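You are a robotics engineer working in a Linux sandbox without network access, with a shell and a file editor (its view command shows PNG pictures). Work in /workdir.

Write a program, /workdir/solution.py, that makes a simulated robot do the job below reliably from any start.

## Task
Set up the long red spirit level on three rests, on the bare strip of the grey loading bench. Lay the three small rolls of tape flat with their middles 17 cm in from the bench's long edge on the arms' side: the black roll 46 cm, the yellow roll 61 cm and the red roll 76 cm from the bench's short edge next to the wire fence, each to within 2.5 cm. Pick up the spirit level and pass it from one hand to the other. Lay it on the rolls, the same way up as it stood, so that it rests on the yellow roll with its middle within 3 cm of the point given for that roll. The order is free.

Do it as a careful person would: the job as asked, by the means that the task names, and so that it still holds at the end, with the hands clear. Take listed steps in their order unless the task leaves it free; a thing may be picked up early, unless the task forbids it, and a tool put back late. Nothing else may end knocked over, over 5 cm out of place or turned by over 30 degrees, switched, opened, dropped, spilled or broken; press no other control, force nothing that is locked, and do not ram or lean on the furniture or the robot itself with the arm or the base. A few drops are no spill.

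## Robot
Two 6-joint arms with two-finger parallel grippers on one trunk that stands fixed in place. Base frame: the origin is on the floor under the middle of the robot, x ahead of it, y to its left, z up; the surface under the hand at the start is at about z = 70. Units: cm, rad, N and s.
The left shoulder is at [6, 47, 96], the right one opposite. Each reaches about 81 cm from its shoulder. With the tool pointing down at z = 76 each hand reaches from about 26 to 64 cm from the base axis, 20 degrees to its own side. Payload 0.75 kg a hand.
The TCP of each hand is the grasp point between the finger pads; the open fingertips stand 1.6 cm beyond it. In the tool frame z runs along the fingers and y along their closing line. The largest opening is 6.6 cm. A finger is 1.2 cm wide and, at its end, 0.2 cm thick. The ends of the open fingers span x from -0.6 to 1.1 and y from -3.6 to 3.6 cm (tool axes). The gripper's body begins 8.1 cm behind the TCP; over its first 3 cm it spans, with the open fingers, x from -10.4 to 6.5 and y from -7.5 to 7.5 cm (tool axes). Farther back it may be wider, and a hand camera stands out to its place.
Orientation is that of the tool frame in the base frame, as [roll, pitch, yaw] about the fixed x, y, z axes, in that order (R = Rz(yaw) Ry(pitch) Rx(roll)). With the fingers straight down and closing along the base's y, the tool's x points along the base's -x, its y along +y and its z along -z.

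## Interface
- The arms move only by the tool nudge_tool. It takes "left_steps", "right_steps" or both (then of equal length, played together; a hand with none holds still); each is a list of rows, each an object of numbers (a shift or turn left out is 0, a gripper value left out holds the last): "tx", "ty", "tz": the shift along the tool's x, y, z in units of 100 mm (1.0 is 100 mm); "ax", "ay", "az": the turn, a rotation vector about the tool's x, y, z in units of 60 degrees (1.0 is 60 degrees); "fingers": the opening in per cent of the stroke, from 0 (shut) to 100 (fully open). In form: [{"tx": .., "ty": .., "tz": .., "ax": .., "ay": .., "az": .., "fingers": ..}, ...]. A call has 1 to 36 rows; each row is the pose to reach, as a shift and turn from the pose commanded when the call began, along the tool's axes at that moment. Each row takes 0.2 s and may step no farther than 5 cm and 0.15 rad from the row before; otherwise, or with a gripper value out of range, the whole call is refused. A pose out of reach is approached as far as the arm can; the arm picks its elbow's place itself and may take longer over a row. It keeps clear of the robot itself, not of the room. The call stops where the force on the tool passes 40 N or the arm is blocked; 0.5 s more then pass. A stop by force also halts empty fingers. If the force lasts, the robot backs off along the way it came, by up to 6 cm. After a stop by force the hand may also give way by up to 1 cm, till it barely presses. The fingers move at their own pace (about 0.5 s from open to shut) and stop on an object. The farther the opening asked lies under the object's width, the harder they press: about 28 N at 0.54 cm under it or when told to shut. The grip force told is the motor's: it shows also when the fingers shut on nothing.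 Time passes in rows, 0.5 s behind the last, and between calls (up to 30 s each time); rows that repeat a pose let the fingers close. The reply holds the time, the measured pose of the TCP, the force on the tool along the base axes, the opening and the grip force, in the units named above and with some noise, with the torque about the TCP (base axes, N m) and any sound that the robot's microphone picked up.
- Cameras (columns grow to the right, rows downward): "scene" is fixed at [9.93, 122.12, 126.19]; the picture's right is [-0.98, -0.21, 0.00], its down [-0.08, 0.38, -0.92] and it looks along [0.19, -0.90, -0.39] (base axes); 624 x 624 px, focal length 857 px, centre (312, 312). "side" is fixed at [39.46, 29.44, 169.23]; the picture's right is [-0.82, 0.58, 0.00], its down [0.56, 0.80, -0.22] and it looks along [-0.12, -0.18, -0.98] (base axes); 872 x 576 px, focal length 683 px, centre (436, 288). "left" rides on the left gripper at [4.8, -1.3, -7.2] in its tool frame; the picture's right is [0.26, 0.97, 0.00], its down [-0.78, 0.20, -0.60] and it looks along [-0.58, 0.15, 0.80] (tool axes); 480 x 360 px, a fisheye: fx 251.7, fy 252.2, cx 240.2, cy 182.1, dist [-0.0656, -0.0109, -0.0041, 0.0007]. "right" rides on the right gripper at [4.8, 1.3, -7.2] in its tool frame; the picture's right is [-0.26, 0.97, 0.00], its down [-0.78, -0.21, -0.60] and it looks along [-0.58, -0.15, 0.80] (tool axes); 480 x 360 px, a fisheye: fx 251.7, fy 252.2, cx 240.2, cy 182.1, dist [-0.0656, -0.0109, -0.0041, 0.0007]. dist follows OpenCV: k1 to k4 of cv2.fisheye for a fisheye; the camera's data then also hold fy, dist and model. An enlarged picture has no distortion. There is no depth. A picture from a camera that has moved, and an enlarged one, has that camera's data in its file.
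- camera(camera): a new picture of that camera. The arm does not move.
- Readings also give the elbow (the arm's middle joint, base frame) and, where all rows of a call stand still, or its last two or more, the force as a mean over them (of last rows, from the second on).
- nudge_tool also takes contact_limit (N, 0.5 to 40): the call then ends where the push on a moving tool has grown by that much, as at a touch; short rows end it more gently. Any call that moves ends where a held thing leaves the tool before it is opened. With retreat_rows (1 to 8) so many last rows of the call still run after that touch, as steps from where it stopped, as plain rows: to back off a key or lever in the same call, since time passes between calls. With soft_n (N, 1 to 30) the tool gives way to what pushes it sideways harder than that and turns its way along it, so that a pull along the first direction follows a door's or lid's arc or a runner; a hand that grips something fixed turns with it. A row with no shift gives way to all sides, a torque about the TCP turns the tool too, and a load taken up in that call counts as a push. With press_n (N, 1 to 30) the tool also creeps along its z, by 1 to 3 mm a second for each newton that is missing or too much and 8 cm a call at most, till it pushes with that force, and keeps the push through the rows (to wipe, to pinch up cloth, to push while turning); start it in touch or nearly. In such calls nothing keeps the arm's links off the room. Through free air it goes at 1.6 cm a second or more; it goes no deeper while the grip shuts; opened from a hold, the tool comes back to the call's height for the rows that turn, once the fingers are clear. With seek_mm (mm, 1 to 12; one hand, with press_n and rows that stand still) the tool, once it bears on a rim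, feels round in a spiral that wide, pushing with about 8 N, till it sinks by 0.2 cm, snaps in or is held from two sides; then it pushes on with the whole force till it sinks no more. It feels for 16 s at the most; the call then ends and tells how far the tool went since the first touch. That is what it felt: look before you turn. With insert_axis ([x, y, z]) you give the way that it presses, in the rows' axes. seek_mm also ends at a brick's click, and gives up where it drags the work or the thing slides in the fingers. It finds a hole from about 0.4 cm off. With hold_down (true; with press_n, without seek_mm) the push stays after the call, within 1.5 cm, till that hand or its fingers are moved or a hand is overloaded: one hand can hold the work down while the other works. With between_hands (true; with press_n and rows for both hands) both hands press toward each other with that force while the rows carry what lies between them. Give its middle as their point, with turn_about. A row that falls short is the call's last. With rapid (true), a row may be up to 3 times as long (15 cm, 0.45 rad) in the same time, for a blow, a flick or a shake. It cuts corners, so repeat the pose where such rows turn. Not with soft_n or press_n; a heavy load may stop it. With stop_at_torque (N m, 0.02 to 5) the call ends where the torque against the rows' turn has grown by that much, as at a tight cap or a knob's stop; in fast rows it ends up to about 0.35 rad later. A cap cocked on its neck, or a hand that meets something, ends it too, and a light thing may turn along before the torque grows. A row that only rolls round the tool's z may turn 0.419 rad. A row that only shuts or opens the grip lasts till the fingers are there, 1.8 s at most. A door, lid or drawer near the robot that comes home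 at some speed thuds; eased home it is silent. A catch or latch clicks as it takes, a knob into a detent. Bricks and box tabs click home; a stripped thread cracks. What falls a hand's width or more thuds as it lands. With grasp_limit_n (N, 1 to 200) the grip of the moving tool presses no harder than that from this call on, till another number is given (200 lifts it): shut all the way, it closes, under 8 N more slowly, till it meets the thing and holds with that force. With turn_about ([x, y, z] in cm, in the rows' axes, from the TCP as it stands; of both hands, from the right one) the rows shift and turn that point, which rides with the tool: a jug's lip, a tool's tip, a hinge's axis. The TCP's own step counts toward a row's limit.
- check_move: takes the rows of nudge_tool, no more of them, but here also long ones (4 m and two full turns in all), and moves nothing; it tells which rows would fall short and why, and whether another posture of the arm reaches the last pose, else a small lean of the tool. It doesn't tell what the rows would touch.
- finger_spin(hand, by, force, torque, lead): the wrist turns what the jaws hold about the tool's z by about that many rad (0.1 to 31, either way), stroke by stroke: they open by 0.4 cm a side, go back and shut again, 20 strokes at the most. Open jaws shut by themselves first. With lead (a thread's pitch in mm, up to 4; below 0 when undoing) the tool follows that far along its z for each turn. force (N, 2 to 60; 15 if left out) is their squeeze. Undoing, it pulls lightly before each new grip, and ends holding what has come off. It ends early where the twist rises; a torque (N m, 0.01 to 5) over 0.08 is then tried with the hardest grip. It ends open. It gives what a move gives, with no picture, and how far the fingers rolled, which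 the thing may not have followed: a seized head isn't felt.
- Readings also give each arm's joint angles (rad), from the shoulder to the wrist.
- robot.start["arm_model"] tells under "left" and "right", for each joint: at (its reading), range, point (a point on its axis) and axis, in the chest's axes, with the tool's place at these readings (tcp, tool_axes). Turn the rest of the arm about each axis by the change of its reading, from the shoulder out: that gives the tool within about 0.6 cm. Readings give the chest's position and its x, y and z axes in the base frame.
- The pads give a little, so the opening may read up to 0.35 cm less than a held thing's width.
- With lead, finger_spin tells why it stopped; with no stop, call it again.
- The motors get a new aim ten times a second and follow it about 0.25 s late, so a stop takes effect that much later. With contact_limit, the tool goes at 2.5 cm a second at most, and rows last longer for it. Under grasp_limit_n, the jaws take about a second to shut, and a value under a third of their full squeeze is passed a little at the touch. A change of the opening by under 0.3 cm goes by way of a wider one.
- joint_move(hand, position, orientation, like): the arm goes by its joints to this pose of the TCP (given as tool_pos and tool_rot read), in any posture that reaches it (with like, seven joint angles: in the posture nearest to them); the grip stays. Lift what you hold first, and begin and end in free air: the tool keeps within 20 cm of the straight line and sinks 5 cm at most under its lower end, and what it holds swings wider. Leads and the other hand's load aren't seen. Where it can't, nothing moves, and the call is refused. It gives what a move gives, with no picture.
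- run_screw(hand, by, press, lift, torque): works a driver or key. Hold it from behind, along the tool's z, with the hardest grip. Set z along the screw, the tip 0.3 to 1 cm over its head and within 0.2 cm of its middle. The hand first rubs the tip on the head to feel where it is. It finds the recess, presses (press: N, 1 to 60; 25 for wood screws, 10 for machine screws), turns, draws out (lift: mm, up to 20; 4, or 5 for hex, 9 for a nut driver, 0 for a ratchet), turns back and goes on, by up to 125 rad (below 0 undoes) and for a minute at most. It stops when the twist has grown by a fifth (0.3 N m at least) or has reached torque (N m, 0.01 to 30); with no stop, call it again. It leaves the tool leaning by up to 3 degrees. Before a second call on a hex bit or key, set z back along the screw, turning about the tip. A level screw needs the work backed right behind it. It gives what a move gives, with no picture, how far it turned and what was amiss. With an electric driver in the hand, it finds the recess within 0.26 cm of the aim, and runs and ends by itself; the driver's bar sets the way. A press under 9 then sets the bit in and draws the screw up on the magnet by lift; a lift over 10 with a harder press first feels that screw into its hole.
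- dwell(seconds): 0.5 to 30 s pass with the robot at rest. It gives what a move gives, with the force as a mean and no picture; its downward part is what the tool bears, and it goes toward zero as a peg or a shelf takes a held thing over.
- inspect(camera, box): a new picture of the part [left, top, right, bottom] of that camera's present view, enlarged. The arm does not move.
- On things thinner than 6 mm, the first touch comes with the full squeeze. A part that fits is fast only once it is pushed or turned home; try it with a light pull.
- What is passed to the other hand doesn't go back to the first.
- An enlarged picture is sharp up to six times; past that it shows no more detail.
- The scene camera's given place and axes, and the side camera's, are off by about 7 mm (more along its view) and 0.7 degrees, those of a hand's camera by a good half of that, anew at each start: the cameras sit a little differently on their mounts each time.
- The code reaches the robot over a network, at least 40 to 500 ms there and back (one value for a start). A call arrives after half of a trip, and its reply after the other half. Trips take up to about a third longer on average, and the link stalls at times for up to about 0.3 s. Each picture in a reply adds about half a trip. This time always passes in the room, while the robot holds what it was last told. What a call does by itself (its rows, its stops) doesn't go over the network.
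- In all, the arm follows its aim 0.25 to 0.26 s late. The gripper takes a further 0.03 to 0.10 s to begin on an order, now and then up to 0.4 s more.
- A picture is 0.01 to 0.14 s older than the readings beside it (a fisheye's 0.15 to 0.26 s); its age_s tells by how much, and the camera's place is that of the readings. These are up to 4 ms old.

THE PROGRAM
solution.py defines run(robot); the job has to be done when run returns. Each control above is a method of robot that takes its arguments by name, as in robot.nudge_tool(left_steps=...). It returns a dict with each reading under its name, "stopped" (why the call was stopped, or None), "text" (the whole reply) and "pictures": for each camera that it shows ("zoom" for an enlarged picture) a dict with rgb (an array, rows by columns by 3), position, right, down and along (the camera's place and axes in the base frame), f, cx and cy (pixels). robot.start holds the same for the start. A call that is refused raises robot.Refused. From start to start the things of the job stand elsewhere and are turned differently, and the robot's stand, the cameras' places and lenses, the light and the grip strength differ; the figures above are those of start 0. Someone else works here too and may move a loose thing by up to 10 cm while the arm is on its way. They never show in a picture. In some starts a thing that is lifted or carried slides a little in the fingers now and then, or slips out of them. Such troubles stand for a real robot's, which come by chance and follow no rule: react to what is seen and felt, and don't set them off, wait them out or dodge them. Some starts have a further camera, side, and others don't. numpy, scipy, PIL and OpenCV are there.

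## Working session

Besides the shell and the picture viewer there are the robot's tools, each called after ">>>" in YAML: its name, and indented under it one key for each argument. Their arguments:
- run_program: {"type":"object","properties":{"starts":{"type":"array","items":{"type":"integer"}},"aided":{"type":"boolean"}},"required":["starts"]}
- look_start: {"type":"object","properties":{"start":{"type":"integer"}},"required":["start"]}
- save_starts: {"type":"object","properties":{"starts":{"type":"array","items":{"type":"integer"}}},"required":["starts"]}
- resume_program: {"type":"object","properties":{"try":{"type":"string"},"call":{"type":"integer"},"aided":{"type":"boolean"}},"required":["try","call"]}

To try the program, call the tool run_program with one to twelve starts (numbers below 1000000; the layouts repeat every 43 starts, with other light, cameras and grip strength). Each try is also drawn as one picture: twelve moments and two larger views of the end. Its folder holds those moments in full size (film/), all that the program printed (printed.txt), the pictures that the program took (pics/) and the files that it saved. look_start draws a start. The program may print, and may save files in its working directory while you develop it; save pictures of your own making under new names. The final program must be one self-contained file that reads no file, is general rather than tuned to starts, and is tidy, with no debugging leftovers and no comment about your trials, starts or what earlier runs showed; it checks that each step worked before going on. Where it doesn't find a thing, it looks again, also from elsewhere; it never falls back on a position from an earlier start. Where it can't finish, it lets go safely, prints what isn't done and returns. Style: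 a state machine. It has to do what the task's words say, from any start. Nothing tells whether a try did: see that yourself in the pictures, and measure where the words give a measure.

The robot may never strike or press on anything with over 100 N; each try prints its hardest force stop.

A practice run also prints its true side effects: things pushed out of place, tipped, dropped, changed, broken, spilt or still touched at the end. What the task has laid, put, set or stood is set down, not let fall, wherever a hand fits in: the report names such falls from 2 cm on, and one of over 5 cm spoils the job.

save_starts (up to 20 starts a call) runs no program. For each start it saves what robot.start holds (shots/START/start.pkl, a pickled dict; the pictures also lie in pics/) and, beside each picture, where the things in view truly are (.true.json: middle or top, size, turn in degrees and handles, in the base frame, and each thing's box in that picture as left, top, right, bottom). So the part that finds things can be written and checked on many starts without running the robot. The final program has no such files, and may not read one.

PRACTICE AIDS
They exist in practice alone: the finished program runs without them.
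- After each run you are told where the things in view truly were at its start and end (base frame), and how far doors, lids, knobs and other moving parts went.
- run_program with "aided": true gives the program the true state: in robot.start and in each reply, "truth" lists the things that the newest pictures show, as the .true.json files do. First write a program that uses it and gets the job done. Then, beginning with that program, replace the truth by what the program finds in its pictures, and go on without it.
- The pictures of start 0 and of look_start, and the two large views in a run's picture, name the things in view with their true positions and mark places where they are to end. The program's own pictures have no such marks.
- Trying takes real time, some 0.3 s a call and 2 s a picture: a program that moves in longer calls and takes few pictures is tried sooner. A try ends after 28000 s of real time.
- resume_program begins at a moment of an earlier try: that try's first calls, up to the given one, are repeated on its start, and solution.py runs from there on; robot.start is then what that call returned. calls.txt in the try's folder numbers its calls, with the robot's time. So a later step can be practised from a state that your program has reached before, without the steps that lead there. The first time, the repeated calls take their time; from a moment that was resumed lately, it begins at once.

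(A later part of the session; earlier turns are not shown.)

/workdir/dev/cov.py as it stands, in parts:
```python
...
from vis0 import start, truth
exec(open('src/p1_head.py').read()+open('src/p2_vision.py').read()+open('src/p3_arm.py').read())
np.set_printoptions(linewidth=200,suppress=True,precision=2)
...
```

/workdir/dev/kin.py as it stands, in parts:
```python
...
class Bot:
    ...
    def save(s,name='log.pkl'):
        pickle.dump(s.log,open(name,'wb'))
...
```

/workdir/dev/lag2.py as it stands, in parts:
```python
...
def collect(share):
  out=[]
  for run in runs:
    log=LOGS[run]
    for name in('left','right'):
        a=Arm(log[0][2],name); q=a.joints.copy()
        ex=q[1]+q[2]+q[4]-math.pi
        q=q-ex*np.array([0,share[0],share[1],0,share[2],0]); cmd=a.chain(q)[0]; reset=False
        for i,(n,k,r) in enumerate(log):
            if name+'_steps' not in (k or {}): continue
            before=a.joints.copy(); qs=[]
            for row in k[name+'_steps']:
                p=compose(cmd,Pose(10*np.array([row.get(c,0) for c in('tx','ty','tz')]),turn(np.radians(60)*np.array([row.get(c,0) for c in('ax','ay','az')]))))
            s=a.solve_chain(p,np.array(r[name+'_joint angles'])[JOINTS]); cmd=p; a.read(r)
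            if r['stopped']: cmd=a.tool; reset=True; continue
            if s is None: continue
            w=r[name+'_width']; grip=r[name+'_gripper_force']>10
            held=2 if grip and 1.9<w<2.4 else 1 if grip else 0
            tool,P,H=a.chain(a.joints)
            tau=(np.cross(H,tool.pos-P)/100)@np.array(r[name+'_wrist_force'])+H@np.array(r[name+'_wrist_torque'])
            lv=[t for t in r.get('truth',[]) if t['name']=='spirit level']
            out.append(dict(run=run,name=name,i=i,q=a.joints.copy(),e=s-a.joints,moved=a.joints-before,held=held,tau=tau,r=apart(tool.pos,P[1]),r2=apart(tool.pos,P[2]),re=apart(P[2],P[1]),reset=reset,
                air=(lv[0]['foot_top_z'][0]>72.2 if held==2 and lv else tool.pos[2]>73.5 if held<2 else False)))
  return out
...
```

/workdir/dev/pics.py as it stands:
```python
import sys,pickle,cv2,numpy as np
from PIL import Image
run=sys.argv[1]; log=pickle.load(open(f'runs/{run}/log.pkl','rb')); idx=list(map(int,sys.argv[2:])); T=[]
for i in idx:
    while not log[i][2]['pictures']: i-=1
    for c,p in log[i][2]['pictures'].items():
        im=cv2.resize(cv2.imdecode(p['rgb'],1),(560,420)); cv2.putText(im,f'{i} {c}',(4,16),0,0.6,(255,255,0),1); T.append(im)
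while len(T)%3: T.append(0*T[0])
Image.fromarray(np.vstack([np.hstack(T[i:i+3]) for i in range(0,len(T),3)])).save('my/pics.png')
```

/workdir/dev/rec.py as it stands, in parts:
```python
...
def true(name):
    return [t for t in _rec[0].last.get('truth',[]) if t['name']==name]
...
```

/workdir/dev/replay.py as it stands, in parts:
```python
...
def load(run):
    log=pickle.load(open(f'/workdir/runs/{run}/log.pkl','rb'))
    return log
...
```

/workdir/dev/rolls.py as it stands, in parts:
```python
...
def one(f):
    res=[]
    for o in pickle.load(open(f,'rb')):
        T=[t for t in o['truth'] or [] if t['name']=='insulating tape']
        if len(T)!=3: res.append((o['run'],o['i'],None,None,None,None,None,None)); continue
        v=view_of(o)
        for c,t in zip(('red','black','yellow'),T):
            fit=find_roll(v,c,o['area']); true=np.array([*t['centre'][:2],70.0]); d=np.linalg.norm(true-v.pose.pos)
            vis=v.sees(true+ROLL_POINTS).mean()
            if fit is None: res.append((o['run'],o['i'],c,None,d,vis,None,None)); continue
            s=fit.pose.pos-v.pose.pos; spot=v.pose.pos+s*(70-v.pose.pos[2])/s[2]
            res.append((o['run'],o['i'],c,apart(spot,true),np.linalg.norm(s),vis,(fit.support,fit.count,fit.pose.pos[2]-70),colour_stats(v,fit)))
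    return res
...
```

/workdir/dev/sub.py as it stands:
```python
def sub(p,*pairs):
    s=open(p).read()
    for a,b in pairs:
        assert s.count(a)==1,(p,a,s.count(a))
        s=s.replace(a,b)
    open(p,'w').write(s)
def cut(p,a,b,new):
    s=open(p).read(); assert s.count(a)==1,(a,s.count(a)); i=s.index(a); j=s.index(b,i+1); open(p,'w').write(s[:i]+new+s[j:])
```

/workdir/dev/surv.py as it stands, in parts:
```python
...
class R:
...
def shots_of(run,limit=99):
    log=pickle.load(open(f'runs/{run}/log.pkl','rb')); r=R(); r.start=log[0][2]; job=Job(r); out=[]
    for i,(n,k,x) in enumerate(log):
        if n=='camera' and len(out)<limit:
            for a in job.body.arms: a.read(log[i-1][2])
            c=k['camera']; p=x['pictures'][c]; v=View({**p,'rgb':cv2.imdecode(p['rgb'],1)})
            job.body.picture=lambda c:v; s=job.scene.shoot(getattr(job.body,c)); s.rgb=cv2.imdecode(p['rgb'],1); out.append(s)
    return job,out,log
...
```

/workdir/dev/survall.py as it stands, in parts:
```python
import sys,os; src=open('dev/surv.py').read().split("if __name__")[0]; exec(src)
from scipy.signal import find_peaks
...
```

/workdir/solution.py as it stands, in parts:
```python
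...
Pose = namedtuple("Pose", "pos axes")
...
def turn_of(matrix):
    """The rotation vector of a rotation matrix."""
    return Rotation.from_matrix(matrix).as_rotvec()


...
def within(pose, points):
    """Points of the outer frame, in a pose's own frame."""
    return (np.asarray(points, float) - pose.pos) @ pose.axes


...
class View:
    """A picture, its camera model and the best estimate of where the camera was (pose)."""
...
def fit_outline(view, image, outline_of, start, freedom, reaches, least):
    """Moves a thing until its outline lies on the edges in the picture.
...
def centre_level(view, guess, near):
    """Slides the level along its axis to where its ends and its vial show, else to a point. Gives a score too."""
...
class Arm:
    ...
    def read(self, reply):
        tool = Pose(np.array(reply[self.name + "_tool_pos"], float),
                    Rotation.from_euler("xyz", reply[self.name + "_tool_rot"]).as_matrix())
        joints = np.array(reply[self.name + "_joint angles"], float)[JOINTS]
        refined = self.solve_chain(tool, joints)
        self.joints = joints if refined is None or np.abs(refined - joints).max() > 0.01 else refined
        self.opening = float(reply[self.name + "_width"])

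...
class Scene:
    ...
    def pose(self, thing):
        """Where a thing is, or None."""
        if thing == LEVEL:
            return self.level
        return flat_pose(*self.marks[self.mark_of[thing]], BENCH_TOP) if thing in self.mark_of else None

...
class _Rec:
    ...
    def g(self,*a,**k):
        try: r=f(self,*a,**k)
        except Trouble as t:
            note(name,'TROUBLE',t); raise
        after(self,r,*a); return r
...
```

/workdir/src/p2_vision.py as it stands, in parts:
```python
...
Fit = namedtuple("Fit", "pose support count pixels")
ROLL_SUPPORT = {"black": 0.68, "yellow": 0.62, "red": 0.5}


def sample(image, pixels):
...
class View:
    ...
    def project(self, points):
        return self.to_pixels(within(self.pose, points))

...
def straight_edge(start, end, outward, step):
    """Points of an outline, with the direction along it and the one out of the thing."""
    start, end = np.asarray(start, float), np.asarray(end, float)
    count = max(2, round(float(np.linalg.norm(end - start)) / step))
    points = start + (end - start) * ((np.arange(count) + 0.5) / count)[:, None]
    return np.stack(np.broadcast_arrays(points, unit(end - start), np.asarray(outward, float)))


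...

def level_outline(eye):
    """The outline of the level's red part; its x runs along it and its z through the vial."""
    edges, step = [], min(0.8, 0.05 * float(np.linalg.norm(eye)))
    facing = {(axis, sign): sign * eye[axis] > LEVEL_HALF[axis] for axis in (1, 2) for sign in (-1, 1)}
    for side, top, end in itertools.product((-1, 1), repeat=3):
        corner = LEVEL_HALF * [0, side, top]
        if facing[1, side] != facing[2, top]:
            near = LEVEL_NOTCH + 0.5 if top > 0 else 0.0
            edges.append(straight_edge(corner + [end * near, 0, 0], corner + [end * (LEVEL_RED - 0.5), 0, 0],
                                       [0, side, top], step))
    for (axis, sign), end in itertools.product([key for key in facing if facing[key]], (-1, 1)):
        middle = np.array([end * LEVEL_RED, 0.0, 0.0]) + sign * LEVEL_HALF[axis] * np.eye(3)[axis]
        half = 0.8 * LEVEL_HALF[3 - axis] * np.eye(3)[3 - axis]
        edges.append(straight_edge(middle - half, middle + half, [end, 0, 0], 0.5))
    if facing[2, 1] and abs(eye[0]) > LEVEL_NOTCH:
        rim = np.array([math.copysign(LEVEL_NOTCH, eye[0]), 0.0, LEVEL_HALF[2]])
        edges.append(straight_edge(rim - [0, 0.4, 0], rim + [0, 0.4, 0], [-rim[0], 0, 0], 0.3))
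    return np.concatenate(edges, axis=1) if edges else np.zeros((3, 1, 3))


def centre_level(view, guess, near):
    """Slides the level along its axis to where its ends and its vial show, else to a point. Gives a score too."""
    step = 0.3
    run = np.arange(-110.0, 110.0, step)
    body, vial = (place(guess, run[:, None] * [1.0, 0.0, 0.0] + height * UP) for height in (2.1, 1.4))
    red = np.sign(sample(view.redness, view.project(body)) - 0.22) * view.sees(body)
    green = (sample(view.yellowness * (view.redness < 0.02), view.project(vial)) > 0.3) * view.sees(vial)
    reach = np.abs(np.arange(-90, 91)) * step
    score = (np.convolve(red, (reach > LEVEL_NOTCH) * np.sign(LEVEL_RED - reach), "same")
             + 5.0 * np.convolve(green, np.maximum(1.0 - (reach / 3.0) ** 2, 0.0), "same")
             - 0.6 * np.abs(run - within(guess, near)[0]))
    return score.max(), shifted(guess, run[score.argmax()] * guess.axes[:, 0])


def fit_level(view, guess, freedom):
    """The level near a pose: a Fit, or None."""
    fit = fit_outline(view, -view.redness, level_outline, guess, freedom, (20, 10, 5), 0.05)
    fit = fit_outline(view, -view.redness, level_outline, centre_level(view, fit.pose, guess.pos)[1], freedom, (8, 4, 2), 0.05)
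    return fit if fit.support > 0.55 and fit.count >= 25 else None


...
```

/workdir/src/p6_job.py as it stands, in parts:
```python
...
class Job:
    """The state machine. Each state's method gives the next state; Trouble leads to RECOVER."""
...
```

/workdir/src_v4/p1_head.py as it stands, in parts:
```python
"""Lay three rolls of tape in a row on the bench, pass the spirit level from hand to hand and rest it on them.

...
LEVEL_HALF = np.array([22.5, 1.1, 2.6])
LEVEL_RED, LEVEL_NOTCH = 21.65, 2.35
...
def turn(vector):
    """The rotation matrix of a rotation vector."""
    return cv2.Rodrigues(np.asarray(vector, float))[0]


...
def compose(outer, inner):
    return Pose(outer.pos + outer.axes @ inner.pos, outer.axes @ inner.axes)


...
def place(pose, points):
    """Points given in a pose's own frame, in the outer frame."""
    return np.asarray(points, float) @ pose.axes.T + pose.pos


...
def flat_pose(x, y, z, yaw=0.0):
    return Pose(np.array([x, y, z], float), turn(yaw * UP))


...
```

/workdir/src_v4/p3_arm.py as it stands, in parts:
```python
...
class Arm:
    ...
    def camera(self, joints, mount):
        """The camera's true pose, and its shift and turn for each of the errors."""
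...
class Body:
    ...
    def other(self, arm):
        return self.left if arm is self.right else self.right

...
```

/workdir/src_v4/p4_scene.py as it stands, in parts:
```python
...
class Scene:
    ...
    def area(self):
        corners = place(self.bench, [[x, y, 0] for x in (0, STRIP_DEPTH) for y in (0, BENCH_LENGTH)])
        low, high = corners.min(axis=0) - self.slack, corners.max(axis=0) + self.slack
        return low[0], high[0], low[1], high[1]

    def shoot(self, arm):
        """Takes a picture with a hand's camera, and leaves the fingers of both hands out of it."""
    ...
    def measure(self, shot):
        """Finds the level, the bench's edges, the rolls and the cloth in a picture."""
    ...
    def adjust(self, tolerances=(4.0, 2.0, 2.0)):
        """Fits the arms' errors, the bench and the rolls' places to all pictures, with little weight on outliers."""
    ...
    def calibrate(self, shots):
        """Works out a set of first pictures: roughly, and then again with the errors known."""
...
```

```bash
cd /workdir && grep -v settle runs/020_start328/notes.txt | grep -n -i -B3 -A4 'FAILED' | cut -c1-300 | head -50; for s in 330 334; do echo == $s; grep -B6 -A5 TROUBLE runs/020_start$s/notes.txt | cut -c1-260; done
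```

```text
22-[89]    look right y[42.   4.6 70. ] l[27.8  8.8 72.5] yaw90.0 tip0.0 [] | T[42.2,19.9,70.9] T[42.0,-9.6,70.9] T[42.0,4.9,70.9] L[27.8,9.0,72.6] y90.0 t0
23-[92] t168 PICK -> CARRY w2.16 F33.0 held[27.8  8.9 72.5] T[42.2,19.9,70.9] T[42.0,-9.6,70.9] T[42.0,4.9,70.9] L[27.7,9.0,72.6] y90.0 t0
24-[98] t176 CARRY -> PASS w2.16 F33.1 held[42.1 -0.  77.2] T[42.2,19.9,70.9] T[42.0,-9.6,70.9] T[42.0,4.9,70.9] L[41.9,0.1,77.3] y90.0 t0
25:[101]    follow left FAILED
26-[101] hand_over TROUBLE the left hand's camera doesn't show the level held out in the air
27-[111]    look right b[42.  -9.9 70. ] y[41.9  4.7 70. ] l[42.2  0.1 74.5] yaw90.3 tip0.0 [0] | T[42.2,19.9,70.9] T[42.0,-9.6,70.9] T[42.0,4.9,70.9] L[42.2,0.4,74.5] y90.0 t0
28-[111] t200 RECOVER -> CHOOSE  T[42.2,19.9,70.9] T[42.0,-9.6,70.9] T[42.0,4.9,70.9] L[42.2,0.4,74.5] y90.0 t0
29-[111] t200 CHOOSE -> PICK level right lean0.48 h-90>-90 from[42.2  0.1 74.5] to[42.   0.1 77.1] merit6.0 
--
54-[161]    look right b[42.  -9.9 70. ] y[41.9  4.7 70. ] l[42.1  0.3 74.4] yaw90.4 tip0.0 [0] | T[42.2,19.9,70.9] T[42.0,-9.6,70.9] T[42.0,4.9,70.9] L[42.2,0.4,74.5] y90.0 t0
55-[163] t291 PICK -> CARRY w2.16 F33.2 held[42.1  0.4 74.5] T[42.2,19.9,70.9] T[42.0,-9.6,70.9] T[42.0,4.9,70.9] L[42.1,0.4,74.5] y90.0 t0
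56-[169] t297 CARRY -> PASS w2.16 F33.1 held[42.1  0.1 77.1] T[42.2,19.9,70.9] T[42.0,-9.6,70.9] T[42.0,4.9,70.9] L[42.1,0.1,77.1] y91.0 t0
57:[172]    follow left FAILED
58-[172] hand_over TROUBLE the left hand's camera doesn't show the level held out in the air
59-[182]    look right b[42.  -9.8 70. ] y[41.9  4.7 70. ] l[42.3  0.1 74.5] yaw90.5 tip0.0 [0] | T[42.2,19.9,70.9] T[42.0,-9.6,70.9] T[42.0,4.9,70.9] L[42.4,0.3,74.5] y90.0 t0
60-[182] t320 RECOVER -> CHOOSE  T[42.2,19.9,70.9] T[42.0,-9.6,70.9] T[42.0,4.9,70.9] L[42.4,0.3,74.5] y90.0 t0
61-[182] t320 CHOOSE -> PICK level right lean0.48 h-90>-90 from[42.3  0.1 74.5] to[42.   0.1 77.1] merit6.0 
--
74-[208]    look right b[42.  -9.9 70. ] y[41.9  4.8 70. ] l[42.3  0.3 74.4] yaw90.4 tip0.0 [0] | T[42.2,19.9,70.9] T[42.0,-9.6,70.9] T[42.0,4.9,70.9] L[42.4,0.3,74.5] y90.0 t0
75-[210] t372 PICK -> CARRY w2.16 F33.0 held[42.3  0.5 74.5] T[42.2,19.9,70.9] T[42.0,-9.6,70.9] T[42.0,4.9,70.9] L[42.4,0.4,74.5] y90.0 t0
76-[216] t378 CARRY -> PASS w2.16 F33.1 held[42.  -0.  77.1] T[42.2,19.9,70.9] T[42.0,-9.6,70.9] T[42.0,4.9,70.9] L[42.0,-0.1,77.1] y90.0 t1
77:[219]    follow left FAILED
78-[219] hand_over TROUBLE the left hand's camera doesn't show the level held out in the air
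79-[230]    look right b[42.  -9.8 70. ] y[41.9  4.7 70. ] l[42.4  0.1 74.5] yaw89.5 tip0.0 [0] | T[42.2,19.9,70.9] T[42.0,-9.6,70.9] T[42.0,4.9,70.9] L[42.5,0.2,74.5] y89.0 t0
80-[230] t403 RECOVER -> CHOOSE  T[42.2,19.9,70.9] T[42.0,-9.6,70.9] T[42.0,4.9,70.9] L[42.5,0.2,74.5] y89.0 t0
81-[230] t403 CHOOSE -> PICK level right lean0.48 h-90>-90 from[42.4  0.1 74.5] to[42.   0.1 77.1] merit6.0 
== 330
[46]    look left r[42.6 20.1 70. ]  [] | T[42.2,19.9,70.9] T[48.8,-30.8,70.9] T[44.0,-10.0,70.9] L[28.1,12.6,72.6] y90.0 t0
[46] t77 LAY -> CHOOSE  T[42.2,19.9,70.9] T[48.8,-30.8,70.9] T[44.0,-10.0,70.9] L[28.1,12.6,72.6] y90.0 t0
[46] t77 CHOOSE -> PICK yellow right lean0.35 h44>67 from[44.4 -9.8 70. ] to[42.4  5.2 70. ] merit6.0 
[50]    look right y[44.4 -9.8 70. ]  [] | T[42.2,19.9,70.9] T[48.8,-30.8,70.9] T[44.0,-10.0,70.9] L[28.1,12.6,72.6] y90.0 t0
[51]    settle [ 0.03 -0.02 -0.09] lead [0.37 0.27 0.28] F [-10.4, -11.3, 5.6] spare13.5
[52]    settle [0.11 0.04 0.06] lead [0.32 0.18 0.14] F [-10.3, -10.4, 6.0] spare12.4
[53] pick TROUBLE the right hand doesn't hold the thing: its fingers are 0.0 cm apart
[59]    look right y[ 37.2 -11.8  70. ]  [] | T[42.2,19.9,70.9] T[48.8,-30.8,70.9] T[36.9,-12.0,70.9] L[28.1,12.6,72.6] y90.0 t0
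[59] t101 RECOVER -> CHOOSE  T[42.2,19.9,70.9] T[48.8,-30.8,70.9] T[36.9,-12.0,70.9] L[28.1,12.6,72.6] y90.0 t0
[59] t101 CHOOSE -> PICK yellow right lean0.35 h60>44 from[ 37.2 -11.8  70. ] to[42.4  5.2 70. ] merit6.0 
[62]    look right y[ 37.2 -11.8  70. ]  [] | T[42.2,19.9,70.9] T[48.8,-30.8,70.9] T[36.9,-12.0,70.9] L[28.1,12.6,72.6] y90.0 t0
[63]    settle [-0.03  0.06  0.09] lead [0.27 0.36 0.04] F [-9.3, -8.1, 7.6] spare19.1
== 334
[48]    look left r[43.1 14.4 70. ]  [] | T[42.4,14.8,70.9] T[37.1,-32.1,70.9] T[38.6,-10.6,70.9] L[27.2,6.8,72.6] y90.0 t0
[48] t92 LAY -> CHOOSE  T[42.4,14.8,70.9] T[37.1,-32.1,70.9] T[38.6,-10.6,70.9] L[27.2,6.8,72.6] y90.0 t0
[48] t92 CHOOSE -> PICK yellow right lean0.25 h47>63 from[ 39.3 -11.1  70. ] to[42.7 -0.4 70. ] merit6.0 
[52]    look right y[ 39.3 -11.1  70. ]  [] | T[42.4,14.8,70.9] T[37.1,-32.1,70.9] T[38.6,-10.6,70.9] L[27.2,6.8,72.6] y90.0 t0
[53]    settle [ 0.05 -0.08 -0.05] lead [0.35 0.36 0.19] F [-10.1, -11.0, 6.1] spare15.8
[54]    settle [ 0.06 -0.09 -0.  ] lead [0.34 0.36 0.14] F [-10.0, -11.2, 6.5] spare15.0
[55] pick TROUBLE the right hand doesn't hold the thing: its fingers are 0.0 cm apart
[61]    look right l[27.9  7.1 72.6] yaw89.3 tip0.0 [] | T[42.4,14.8,70.9] T[37.1,-32.1,70.9] T[33.6,-19.3,70.9] L[27.2,6.8,72.6] y90.0 t0
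[61] t118 RECOVER -> CHOOSE  T[42.4,14.8,70.9] T[37.1,-32.1,70.9] T[33.6,-19.3,70.9] L[27.2,6.8,72.6] y90.0 t0
[61] t118 CHOOSE -> FIND  
[64]    look right b[ 37.6 -32.7  70. ] y[ 34.2 -19.8  70. ] l[27.8  6.2 72.6] yaw90.0 tip0.0 [] | T[42.4,14.8,70.9] T[37.1,-32.1,70.9] T[33.6,-19.3,70.9] L[27.2,6.8,72.6] y90.0 t0
[64] t123 FIND -> CHOOSE  T[42.4,14.8,70.9] T[37.1,-32.1,70.9] T[33.6,-19.3,70.9] L[27.2,6.8,72.6] y90.0 t0
```

```bash
cd /workdir && python dev/pics.py 020_start328 101 172 219 && cp my/pics.png my/a.png && python dev/pics.py 020_start336 119 122 126 && python -c "
from PIL import Image; import numpy as np
Image.fromarray(np.vstack([np.array(Image.open(f)) for f in ('my/a.png','my/pics.png')])).save('my/pics.png')"; grep follow runs/020_start328/notes.txt | cut -c1-200; python - <<'E'
import pickle,numpy as np
log=pickle.load(open('/workdir/runs/020_start336/log.pkl','rb'))
for i in (109,110,111): print(i,[{k:round(v,3) for k,v in r.items()} for r in log[i][1]['left_steps']]); 
print(log[109][2]['text'][:900])
E
```

```text
[101]    follow left FAILED
[172]    follow left FAILED
[219]    follow left FAILED
[249]    follow left [41.84 -0.09 77.82] shift [-0.29  0.09  0.41] turn [ 0.91  0.08 -0.04] | T[42.2,19.9,70.9] T[42.0,-9.6,70.9] T[42.0,4.9,70.9] L[41.9,0.1,77.6] y90.0 t0
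109 [{'tx': -0.056, 'ty': -0.041, 'tz': -0.178, 'ax': 0.037, 'ay': -0.005, 'az': 0.021}, {'tx': -0.056, 'ty': -0.041, 'tz': -0.178, 'ax': 0.037, 'ay': -0.005, 'az': 0.021}]
110 [{'tx': 0.183, 'ty': -0.046, 'tz': -0.269, 'ax': 0.025, 'ay': 0.023, 'az': 0.014}, {'tx': 0.203, 'ty': -0.044, 'tz': -0.308, 'ax': 0.025, 'ay': 0.023, 'az': 0.014}, {'tx': 0.213, 'ty': -0.043, 'tz': -0.328, 'ax': 0.025, 'ay': 0.023, 'az': 0.014}, {'tx': 0.213, 'ty': -0.043, 'tz': -0.328, 'ax': 0.025, 'ay': 0.023, 'az': 0.014}]
111 [{'tx': 0.045, 'ty': -0.03, 'tz': 0.013, 'ax': 0.02, 'ay': 0.023, 'az': 0.011}, {'tx': 0.045, 'ty': -0.03, 'tz': 0.013, 'ax': 0.02, 'ay': 0.023, 'az': 0.011}]
t: 191.1
left_tool_pos: [46.85, 4.59, 76.7]
left_tool_rot: [3.129, -0.476, -1.558]
left_wrist_force: [-7.3, 4.4, 0.4]
left_wrist_torque: [-0.08, -0.38, 0.17]
left_width: 2.14
left_gripper_force: 28.9
left_joint angles: [0.681, 0.897, 0.0, 1.22, 0.534, 0.789, 1.923]
left_elbow: [26.97, 30.12, 110.13]
right_tool_pos: [28.95, -42.47, 91.93]
right_tool_rot: [-3.121, -0.052, 3.119]
right_wrist_force: [-3.3, 0.2, -1.0]
right_wrist_torque: [0.0, -0.25, 0.02]
right_width: 6.58
right_gripper_force: 0.1
right_joint angles: [0.202, -0.25, 0.0, 2.332, -0.009, 1.115, 0.227]
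right_elbow: [4.39, -47.61, 126.35]
left joints allow a turn about the tool's z of: [4.887, -1.047]
chest position: [0.01, -0.02, 95.99]
chest axes: [[1.0, 0.0, -0.0001], [0.0, 1.0, 0.0], [0.0001, 0.0, 1.0]]
stops so far: 1, the hardest at 40 N
stopped in row 2 (left hand): the force on the tool passed its limit at 40 N (the readi
```

View /workdir/my/pics.png

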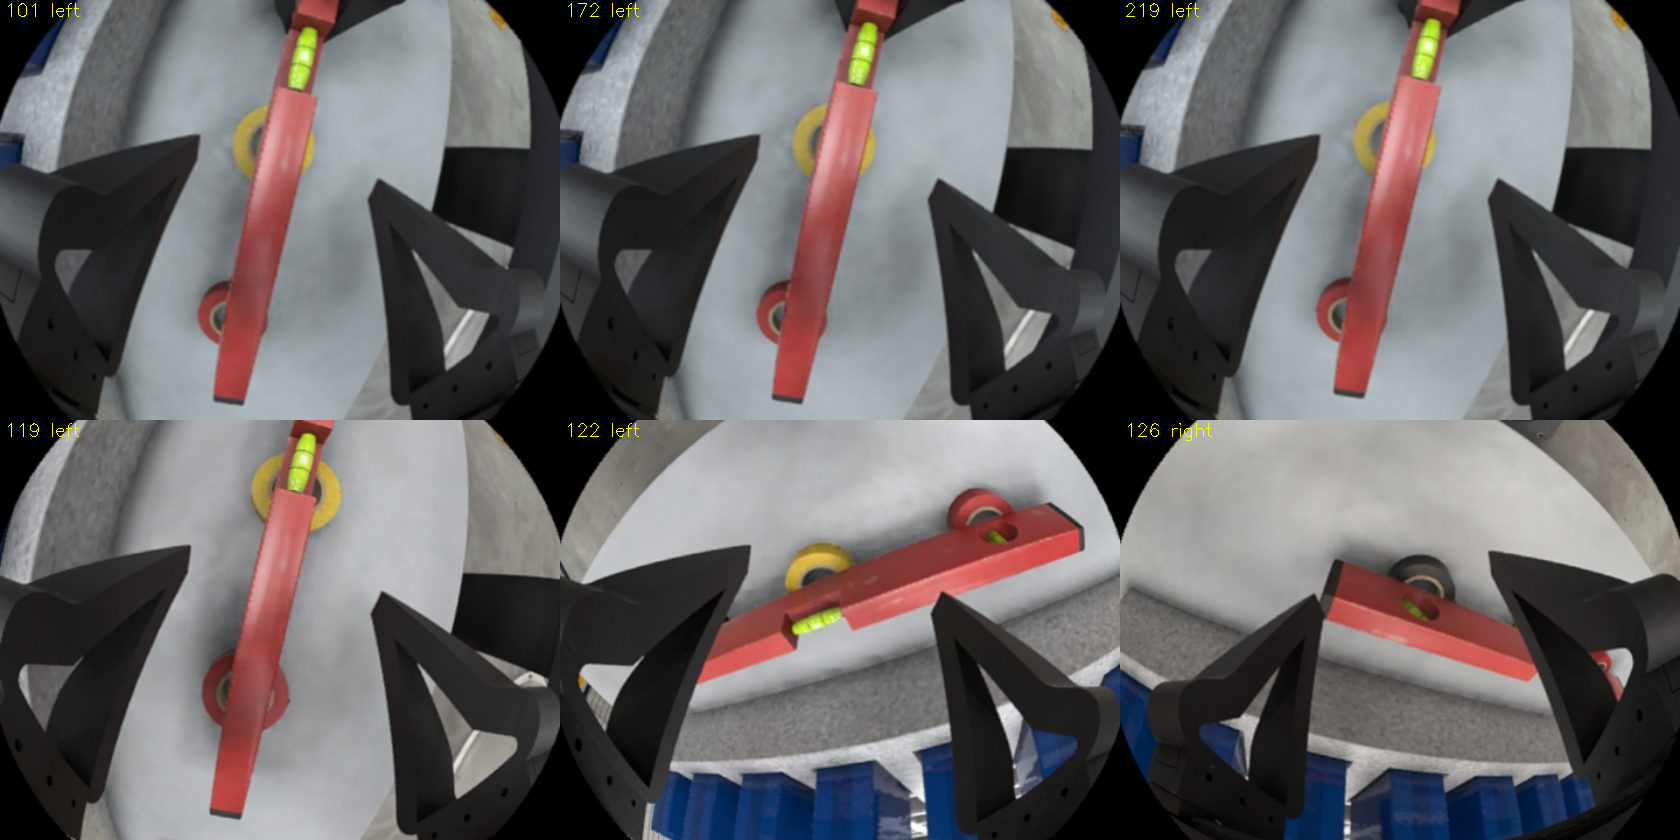

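```bash
cd /workdir && export OMP_NUM_THREADS=1 OPENBLAS_NUM_THREADS=1 && time (python dev/replay.py solution.py 020_start328 & python dev/replay.py solution.py 020_start336; wait) && cat > dev/fol.py <<'E'
import sys,pickle,glob; exec(''.join(open(f).read() for f in sorted(glob.glob('src/p[1-6]_*.py'))))
np.set_printoptions(linewidth=200,suppress=True,precision=2)
def view_of(o):
    p=o['pic']; v=View({**p,'rgb':cv2.imdecode(p['rgb'],1)}); v.pose=Pose(*o['pose'])
    v.free=np.unpackbits(o['free'])[:v.free.size].reshape(v.free.shape).astype(np.float32); return v
if __name__=='__main__':
  for run in sys.argv[1:]:
    for o in pickle.load(open(f'runs/{run}/views.pkl','rb')):
        if o['guess'] is None: continue
        v=view_of(o); g=Pose(*o['guess']); fr=[1.0, 0.5, 0.3, 0.03, 0.03, 0.03]
        f1=fit_outline(v,-v.redness,level_outline,g,fr,(20,10,5),0.05); sc,c=centre_level(v,f1.pose,g.pos); f2=fit_outline(v,-v.redness,level_outline,c,fr,(8,4,2),0.05)
        print(run,o['i'],*[f'{f.support:.2f} {f.count} {within(g,f.pose.pos)} {np.degrees(turn_of(g.axes.T@f.pose.axes))} |' for f in (f1,f2)],within(g,c.pos))
E
python dev/fol.py 020_start328 020_start336
```

```text
CARRY: stopped in row 2 (left hand): the force on the tool passed its limit at 40 N (the readings are from after the stop); the commanded pose is now the measured one
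No hand can make the next move.
Not done: the level is not in its place
020_start336 26
PASS: the left hand's camera doesn't show the level held out in the air
PASS: the left hand's camera doesn't show the level held out in the air
PASS: the left hand's camera doesn't show the level held out in the air
Done: the level rests on the three rolls.
020_start328 60
020_start328 101 0.92 49 [0.01 0.07 0.3 ] [-0.34  0.13  0.17] | 0.57 38 [0.03 0.14 0.39] [1.25 0.41 0.08] | [0.41 0.07 0.29]
020_start328 172 0.91 48 [-0.22 -0.02  0.23] [-0.24  0.22  0.29] | 0.61 41 [-0.2   0.03  0.35] [1.19 0.58 0.28] | [ 0.18 -0.02  0.23]
020_start328 219 0.94 50 [-0.31 -0.04  0.26] [-0.16  0.65  0.22] | 0.48 32 [-0.3   0.03  0.33] [1.38 0.89 0.12] | [ 0.09 -0.04  0.25]
020_start328 249 0.92 49 [-0.29  0.01  0.23] [-0.53 -0.34  0.07] | 0.67 45 [-0.28  0.04  0.41] [0.92 0.2  0.1 ] | [0.11 0.01 0.24]
020_start336 99 0.92 49 [-0.99 -0.07  0.18] [-0.41  0.4   0.12] | 0.83 55 [-0.96 -0.04  0.33] [0.94 0.87 0.15] | [-0.89 -0.07  0.18]
real	1m4.279s
user	1m29.055s
sys	0m3.071s
```

```bash
cd /workdir && cat > /tmp/d.py <<'E'
exec(open('dev/fol.py').read().split("if __name__")[0])
from PIL import Image
o=[o for o in pickle.load(open('runs/020_start328/views.pkl','rb')) if o['i']==219][0]
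v=view_of(o); g=Pose(*o['guess']); fr=[1.0, 0.5, 0.3, 0.03, 0.03, 0.03]
f1=fit_outline(v,-v.redness,level_outline,g,fr,(20,10,5),0.05); sc,c=centre_level(v,f1.pose,g.pos); f2=fit_outline(v,-v.redness,level_outline,c,fr,(8,4,2),0.05)
T=[]
for f,base in((f1,0),(f2,0),(f2,1)):
    im=cv2.imdecode(o['pic']['rgb'],1) if not base else np.dstack([np.clip(v.redness*500,0,255).astype(np.uint8)]*3)
    im=cv2.resize(im,None,fx=3,fy=3,interpolation=cv2.INTER_CUBIC); eye=within(f.pose,v.pose.pos); print(eye)
    for p in v.project(place(f.pose,level_outline(eye)[0])): cv2.circle(im,tuple(int(x) for x in (p*3+1).round()),2,(0,0,255),-1)
    for p in f.pixels: cv2.circle(im,tuple(int(x) for x in (p*3+1).round()),2,(0,255,0),-1)
    T.append(im[:,450:900])
Image.fromarray(np.hstack(T)).save('my/pics.png')
E
python /tmp/d.py
```

```text
[ 6.84 -1.67 16.67]
[ 6.77 -1.28 16.66]
[ 6.77 -1.28 16.66]
```

View /workdir/my/pics.png

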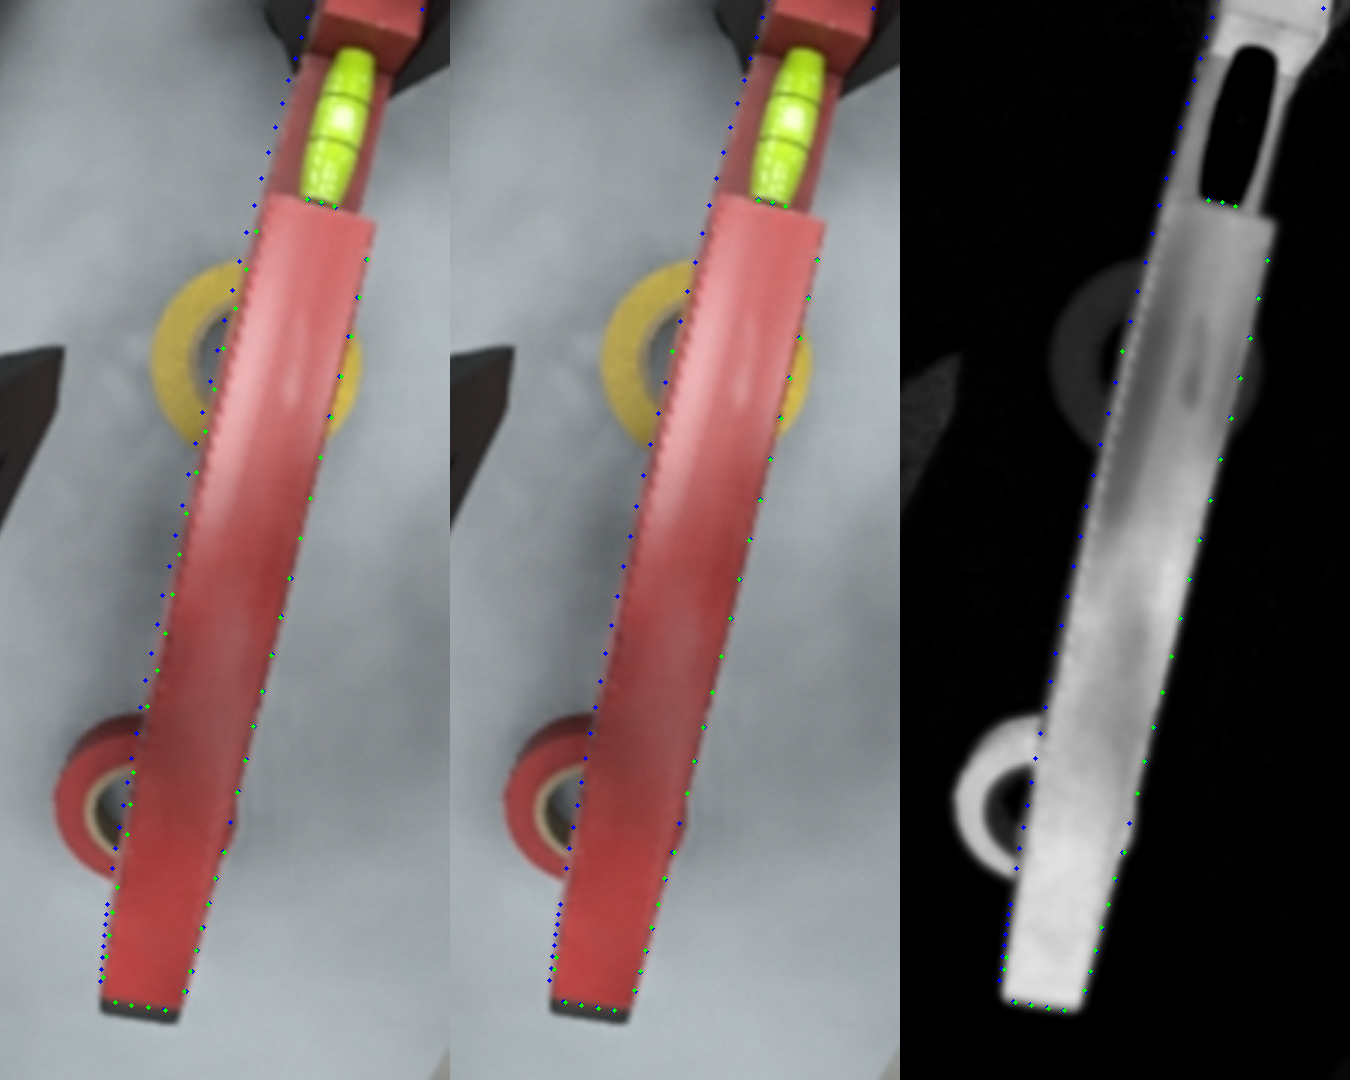

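```bash
cd /workdir && cat > dev/mkviews.py <<'E'
# stores each picture of an open hand from logged aided runs with its calibrated pose, free mask and the truth
import sys,os; exec(open('dev/surv.py').read().split("if __name__")[0])
for run in sys.argv[1:]:
    run=os.path.basename(run)
    if os.path.exists(f'runs/{run}/v3.pkl'): continue
    try:
        log=pickle.load(open(f'runs/{run}/log.pkl','rb')); r=R(); r.start=log[0][2]; job=Job(r); sc=job.scene; shots=[]; out=[]
        for i,(n,k,x) in enumerate(log):
            if 'left_tool_pos' in x:
                for a in job.body.arms: a.read(x)
            if n!='camera' or k['camera'] not in('left','right'): continue
            c=k['camera']; arm=getattr(job.body,c)
            if arm.opening<3.3: continue
            p=x['pictures'][c]; v=View({**p,'rgb':cv2.imdecode(p['rgb'],1)})
            job.body.picture=lambda c:v; s=sc.shoot(arm); s.i=i; s.truth=x.get('truth'); s.p=p; s.follow=job.body.other(arm).opening<3.3; shots.append(s)
            if len(shots)==12: sc.calibrate(shots)
            elif len(shots)>12 and not s.follow:
                lv=[t for t in s.truth if t['name']=='spirit level']
                if lv: sc.level_rests=[(71.9 if lv[0]['foot_top_z'][0]>71 else 70.0, lv[0]['tilt']>45)]
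                sc.measure(s); sc.adjust()
        for s in shots:
            out.append(dict(run=run,i=s.i,follow=s.follow,pose=tuple(s.camera()[0]),pic=s.p,unhidden=np.packbits(s.unhidden>0),free=np.packbits(s.view.free>0),truth=s.truth,area=sc.area(),bench=tuple(sc.bench)))
        pickle.dump(out,open(f'runs/{run}/v3.pkl','wb')); print(run,len(out),flush=True)
    except Exception as e: print(run,'ERR',repr(e))
E
export OMP_NUM_THREADS=1 OPENBLAS_NUM_THREADS=1; ls -d runs/01[4-9]_* runs/020_* > /tmp/r.txt; time (timeout 570 xargs -a /tmp/r.txt -P2 -n 4 python dev/mkviews.py | awk '{n++; s+=$2} /ERR/{print} END{print n,s}')
```

```text
57 1392
real	9m30.024s
user	17m8.035s
sys	0m26.180s
```

```bash
cd /workdir && export OMP_NUM_THREADS=1 OPENBLAS_NUM_THREADS=1; xargs -a /tmp/r.txt -P2 -n 1 python dev/mkviews.py; rm -f runs/*/v2.pkl; sed -i 's/v2.pkl/v3.pkl/' dev/rolls.py; sed -i "s/        T=\[t for t in o\['truth'\]/        if o['follow']: continue\n        T=[t for t in o['truth']/" dev/rolls.py
cat > dev/follows.py <<'E'
# the fit of the held level, from guesses scattered round the truth
import sys,pickle,glob; exec(''.join(open(f).read() for f in sorted(glob.glob('src/p[1-6]_*.py'))))
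from multiprocessing import Pool
np.set_printoptions(linewidth=200,suppress=True,precision=2)
def view_of(o,key='unhidden'):
    p=o['pic']; v=View({**p,'rgb':cv2.imdecode(p['rgb'],1)}); v.pose=Pose(*o['pose'])
    v.free=np.unpackbits(o[key])[:v.free.size].reshape(v.free.shape).astype(np.float32); return v
def one(f):
    res=[]; rng=np.random.default_rng(0)
    for o in pickle.load(open(f,'rb')):
        lv=[t for t in o['truth'] if t['name']=='spirit level']
        if not o['follow'] or not lv or lv[0]['tilt']>8: continue
        t=lv[0]; v=view_of(o); true=flat_pose(*t['centre'],math.radians(t['yaw']%180))
        for k in range(8):
            g=compose(true,Pose(rng.normal(0,[0.7,0.3,0.25]),turn(rng.normal(0,0.012,3))))
            fit=fit_level(v,g,[1.0,0.5,0.3,0.03,0.03,0.03])
            res.append((o['run'],o['i'],None if fit is None else (fit.support,fit.count,*within(true,fit.pose.pos),*np.degrees(turn_of(true.axes.T@fit.pose.axes)))))
    return res
if __name__=='__main__':
    with Pool(2) as p: R=sum(p.map(one,sorted(glob.glob('runs/*/v3.pkl')),1),[])
    import collections
    print(len(R),'failed',collections.Counter((r[0],r[1]) for r in R if r[2] is None))
    A=np.array([r[2] for r in R if r[2]]); print(*[np.percentile(A,q,axis=0) for q in (0,1,5,50,95,99,100)],sep='\n')
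    G=collections.defaultdict(list)
    for r in R:
        if r[2]: G[r[:2]].append(r[2][2:])
    S=np.array([np.std(g,axis=0) for g in G.values()]); print('scatter in a picture',S.mean(0),S.max(0))
E
time python dev/follows.py
```

```text
020_start339 24
020_start337 25
020_start340 24
352 failed Counter({('019_start325', 121): 5, ('020_start328', 172): 3, ('020_start328', 219): 3, ('020_start328', 249): 3, ('015_start215', 102): 2, ('020_start328', 101): 2, ('019_start322', 119): 1})
[ 0.57 38.   -1.05 -1.07 -0.47 -2.47 -2.38 -1.41]
[ 0.65 39.   -1.04 -1.03 -0.18 -1.08 -2.   -1.4 ]
[ 0.74 43.   -0.68 -0.77 -0.07 -0.7  -1.52 -0.95]
[ 0.93 52.    0.07 -0.09  0.21  0.44  0.03  0.07]
[ 0.99 66.    0.66  0.71  0.5   1.91  1.1   0.82]
[ 1.   66.68  0.92  0.84  0.59  2.27  1.71  0.93]
[ 1.   67.    0.95  0.85  0.65  2.5   1.97  1.01]
scatter in a picture [0.02 0.02 0.1  0.35 0.28 0.04] [0.11 0.08 0.26 1.39 0.47 0.11]
real	0m4.147s
user	0m7.399s
sys	0m0.396s
```

```bash
cd /workdir && python - <<'E'
exec(open('dev/sub.py').read())
cut('src/p2_vision.py','def level_outline(eye):','def centre_level','''def level_outline(eye):
    """The outline of the level's red part; its x runs along it and its z through the vial.

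    Both long edges of a face that is seen edge-on belong to the outline.
    """
    edges, step = [], min(0.8, 0.05 * float(np.linalg.norm(eye)))
    slant = {(axis, sign): (sign * eye[axis] - LEVEL_HALF[axis]) / np.hypot(*eye[1:]) for axis in (1, 2) for sign in (-1, 1)}
    for side, top, end in itertools.product((-1, 1), repeat=3):
        corner, faces = LEVEL_HALF * [0, side, top], (slant[1, side], slant[2, top])
        if min(faces) < EDGE_ON and max(faces) > -EDGE_ON:
            near = LEVEL_NOTCH + 0.5 if top > 0 else 0.0
            edges.append(straight_edge(corner + [end * near, 0, 0], corner + [end * (LEVEL_RED - 0.5), 0, 0],
                                       [0, side, top], step))
    for (axis, sign), end in itertools.product([key for key in slant if slant[key] > 0.15], (-1, 1)):
        middle = np.array([end * LEVEL_RED, 0.0, 0.0]) + sign * LEVEL_HALF[axis] * np.eye(3)[axis]
        half = 0.8 * LEVEL_HALF[3 - axis] * np.eye(3)[3 - axis]
        edges.append(straight_edge(middle - half, middle + half, [end, 0, 0], 0.5))
    if slant[2, 1] > 0.0 and abs(eye[0]) > LEVEL_NOTCH:
        rim = np.array([math.copysign(LEVEL_NOTCH, eye[0]), 0.0, LEVEL_HALF[2]])
        edges.append(straight_edge(rim - [0, 0.4, 0], rim + [0, 0.4, 0], [-rim[0], 0, 0], 0.3))
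    return np.concatenate(edges, axis=1) if edges else np.zeros((3, 1, 3))


''')
sub('src/p2_vision.py',('''"red": 0.5}
''','''"red": 0.5}
EDGE_ON = 0.02
'''))
E
for e in 0.0 0.01 0.02 0.03; do sed -i "s/^EDGE_ON = .*/EDGE_ON = $e/" src/p2_vision.py; echo EDGE_ON $e; python dev/follows.py; done
```

```text
EDGE_ON 0.0
352 failed Counter({('019_start325', 121): 4, ('020_start328', 172): 4, ('020_start328', 249): 4, ('020_start328', 219): 3, ('015_start215', 102): 2, ('020_start328', 101): 2, ('019_start322', 119): 1})
[ 0.56 33.   -1.05 -1.1  -0.33 -2.67 -2.86 -1.44]
[ 0.63 37.   -1.05 -1.03 -0.28 -1.21 -2.09 -1.41]
[ 0.74 42.   -0.68 -0.74 -0.12 -0.75 -1.42 -1.04]
[ 0.92 51.5   0.08 -0.1   0.17  0.28  0.02  0.11]
[ 0.98 58.    0.75  0.72  0.42  1.85  0.93  0.76]
[ 1.   59.    0.92  0.85  0.51  2.2   1.18  0.97]
[ 1.   61.    0.94  0.86  0.67  2.4   1.32  1.02]
scatter in a picture [0.02 0.02 0.1  0.34 0.32 0.06] [0.12 0.05 0.27 1.2  0.77 0.14]
EDGE_ON 0.01
352 failed Counter({('015_start215', 102): 2, ('019_start322', 119): 1})
[ 0.71 42.   -1.05 -1.12 -0.33 -2.74 -2.75 -1.39]
[ 0.77 45.48 -1.04 -1.11 -0.26 -2.6  -2.11 -1.31]
[ 0.81 48.   -0.67 -0.85 -0.01 -1.09 -1.47 -0.89]
[ 0.93 76.    0.08 -0.05  0.21  0.38  0.08  0.12]
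[ 0.98 80.    0.64  0.72  0.45  1.89  1.03  0.93]
[ 1.   81.    0.92  0.83  0.55  2.06  1.64  0.98]
[ 1.   82.    0.93  0.83  0.61  2.12  2.44  1.02]
scatter in a picture [0.02 0.01 0.08 0.21 0.25 0.02] [0.25 0.06 0.24 1.3  0.9  0.08]
EDGE_ON 0.02
352 failed Counter({('015_start215', 102): 2, ('019_start322', 119): 1})
[ 0.71 42.   -1.05 -1.12 -0.33 -2.74 -2.41 -1.33]
[ 0.78 47.   -1.04 -1.11 -0.22 -2.61 -2.13 -1.3 ]
[ 0.81 64.   -0.67 -0.86  0.01 -1.56 -1.63 -0.89]
[ 0.93 76.    0.08 -0.05  0.21  0.38  0.08  0.13]
[ 0.96 80.    0.64  0.72  0.5   1.91  1.04  0.85]
[ 0.98 81.    0.92  0.83  0.68  2.06  1.7   0.96]
[ 1.   81.    0.93  0.83  0.74  2.12  2.44  0.97]
scatter in a picture [0.02 0.01 0.07 0.16 0.21 0.02] [0.25 0.07 0.32 1.29 0.9  0.08]
EDGE_ON 0.03
352 failed Counter({('015_start215', 102): 2, ('019_start322', 119): 1})
[ 0.71 42.   -1.05 -1.12 -0.33 -2.74 -2.41 -1.33]
[ 0.77 48.48 -1.04 -1.11 -0.1  -2.63 -2.13 -1.31]
[ 0.81 64.   -0.67 -0.86  0.01 -1.58 -1.67 -0.9 ]
[ 0.93 76.    0.07 -0.05  0.21  0.33  0.1   0.13]
[ 0.96 80.    0.64  0.72  0.52  1.91  1.03  0.85]
[ 0.98 81.    0.92  0.83  0.67  2.06  1.63  0.96]
[ 0.98 81.    0.93  0.83  0.74  2.12  1.98  0.97]
scatter in a picture [0.01 0.01 0.06 0.1  0.17 0.01] [0.11 0.08 0.32 1.56 0.47 0.09]
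```

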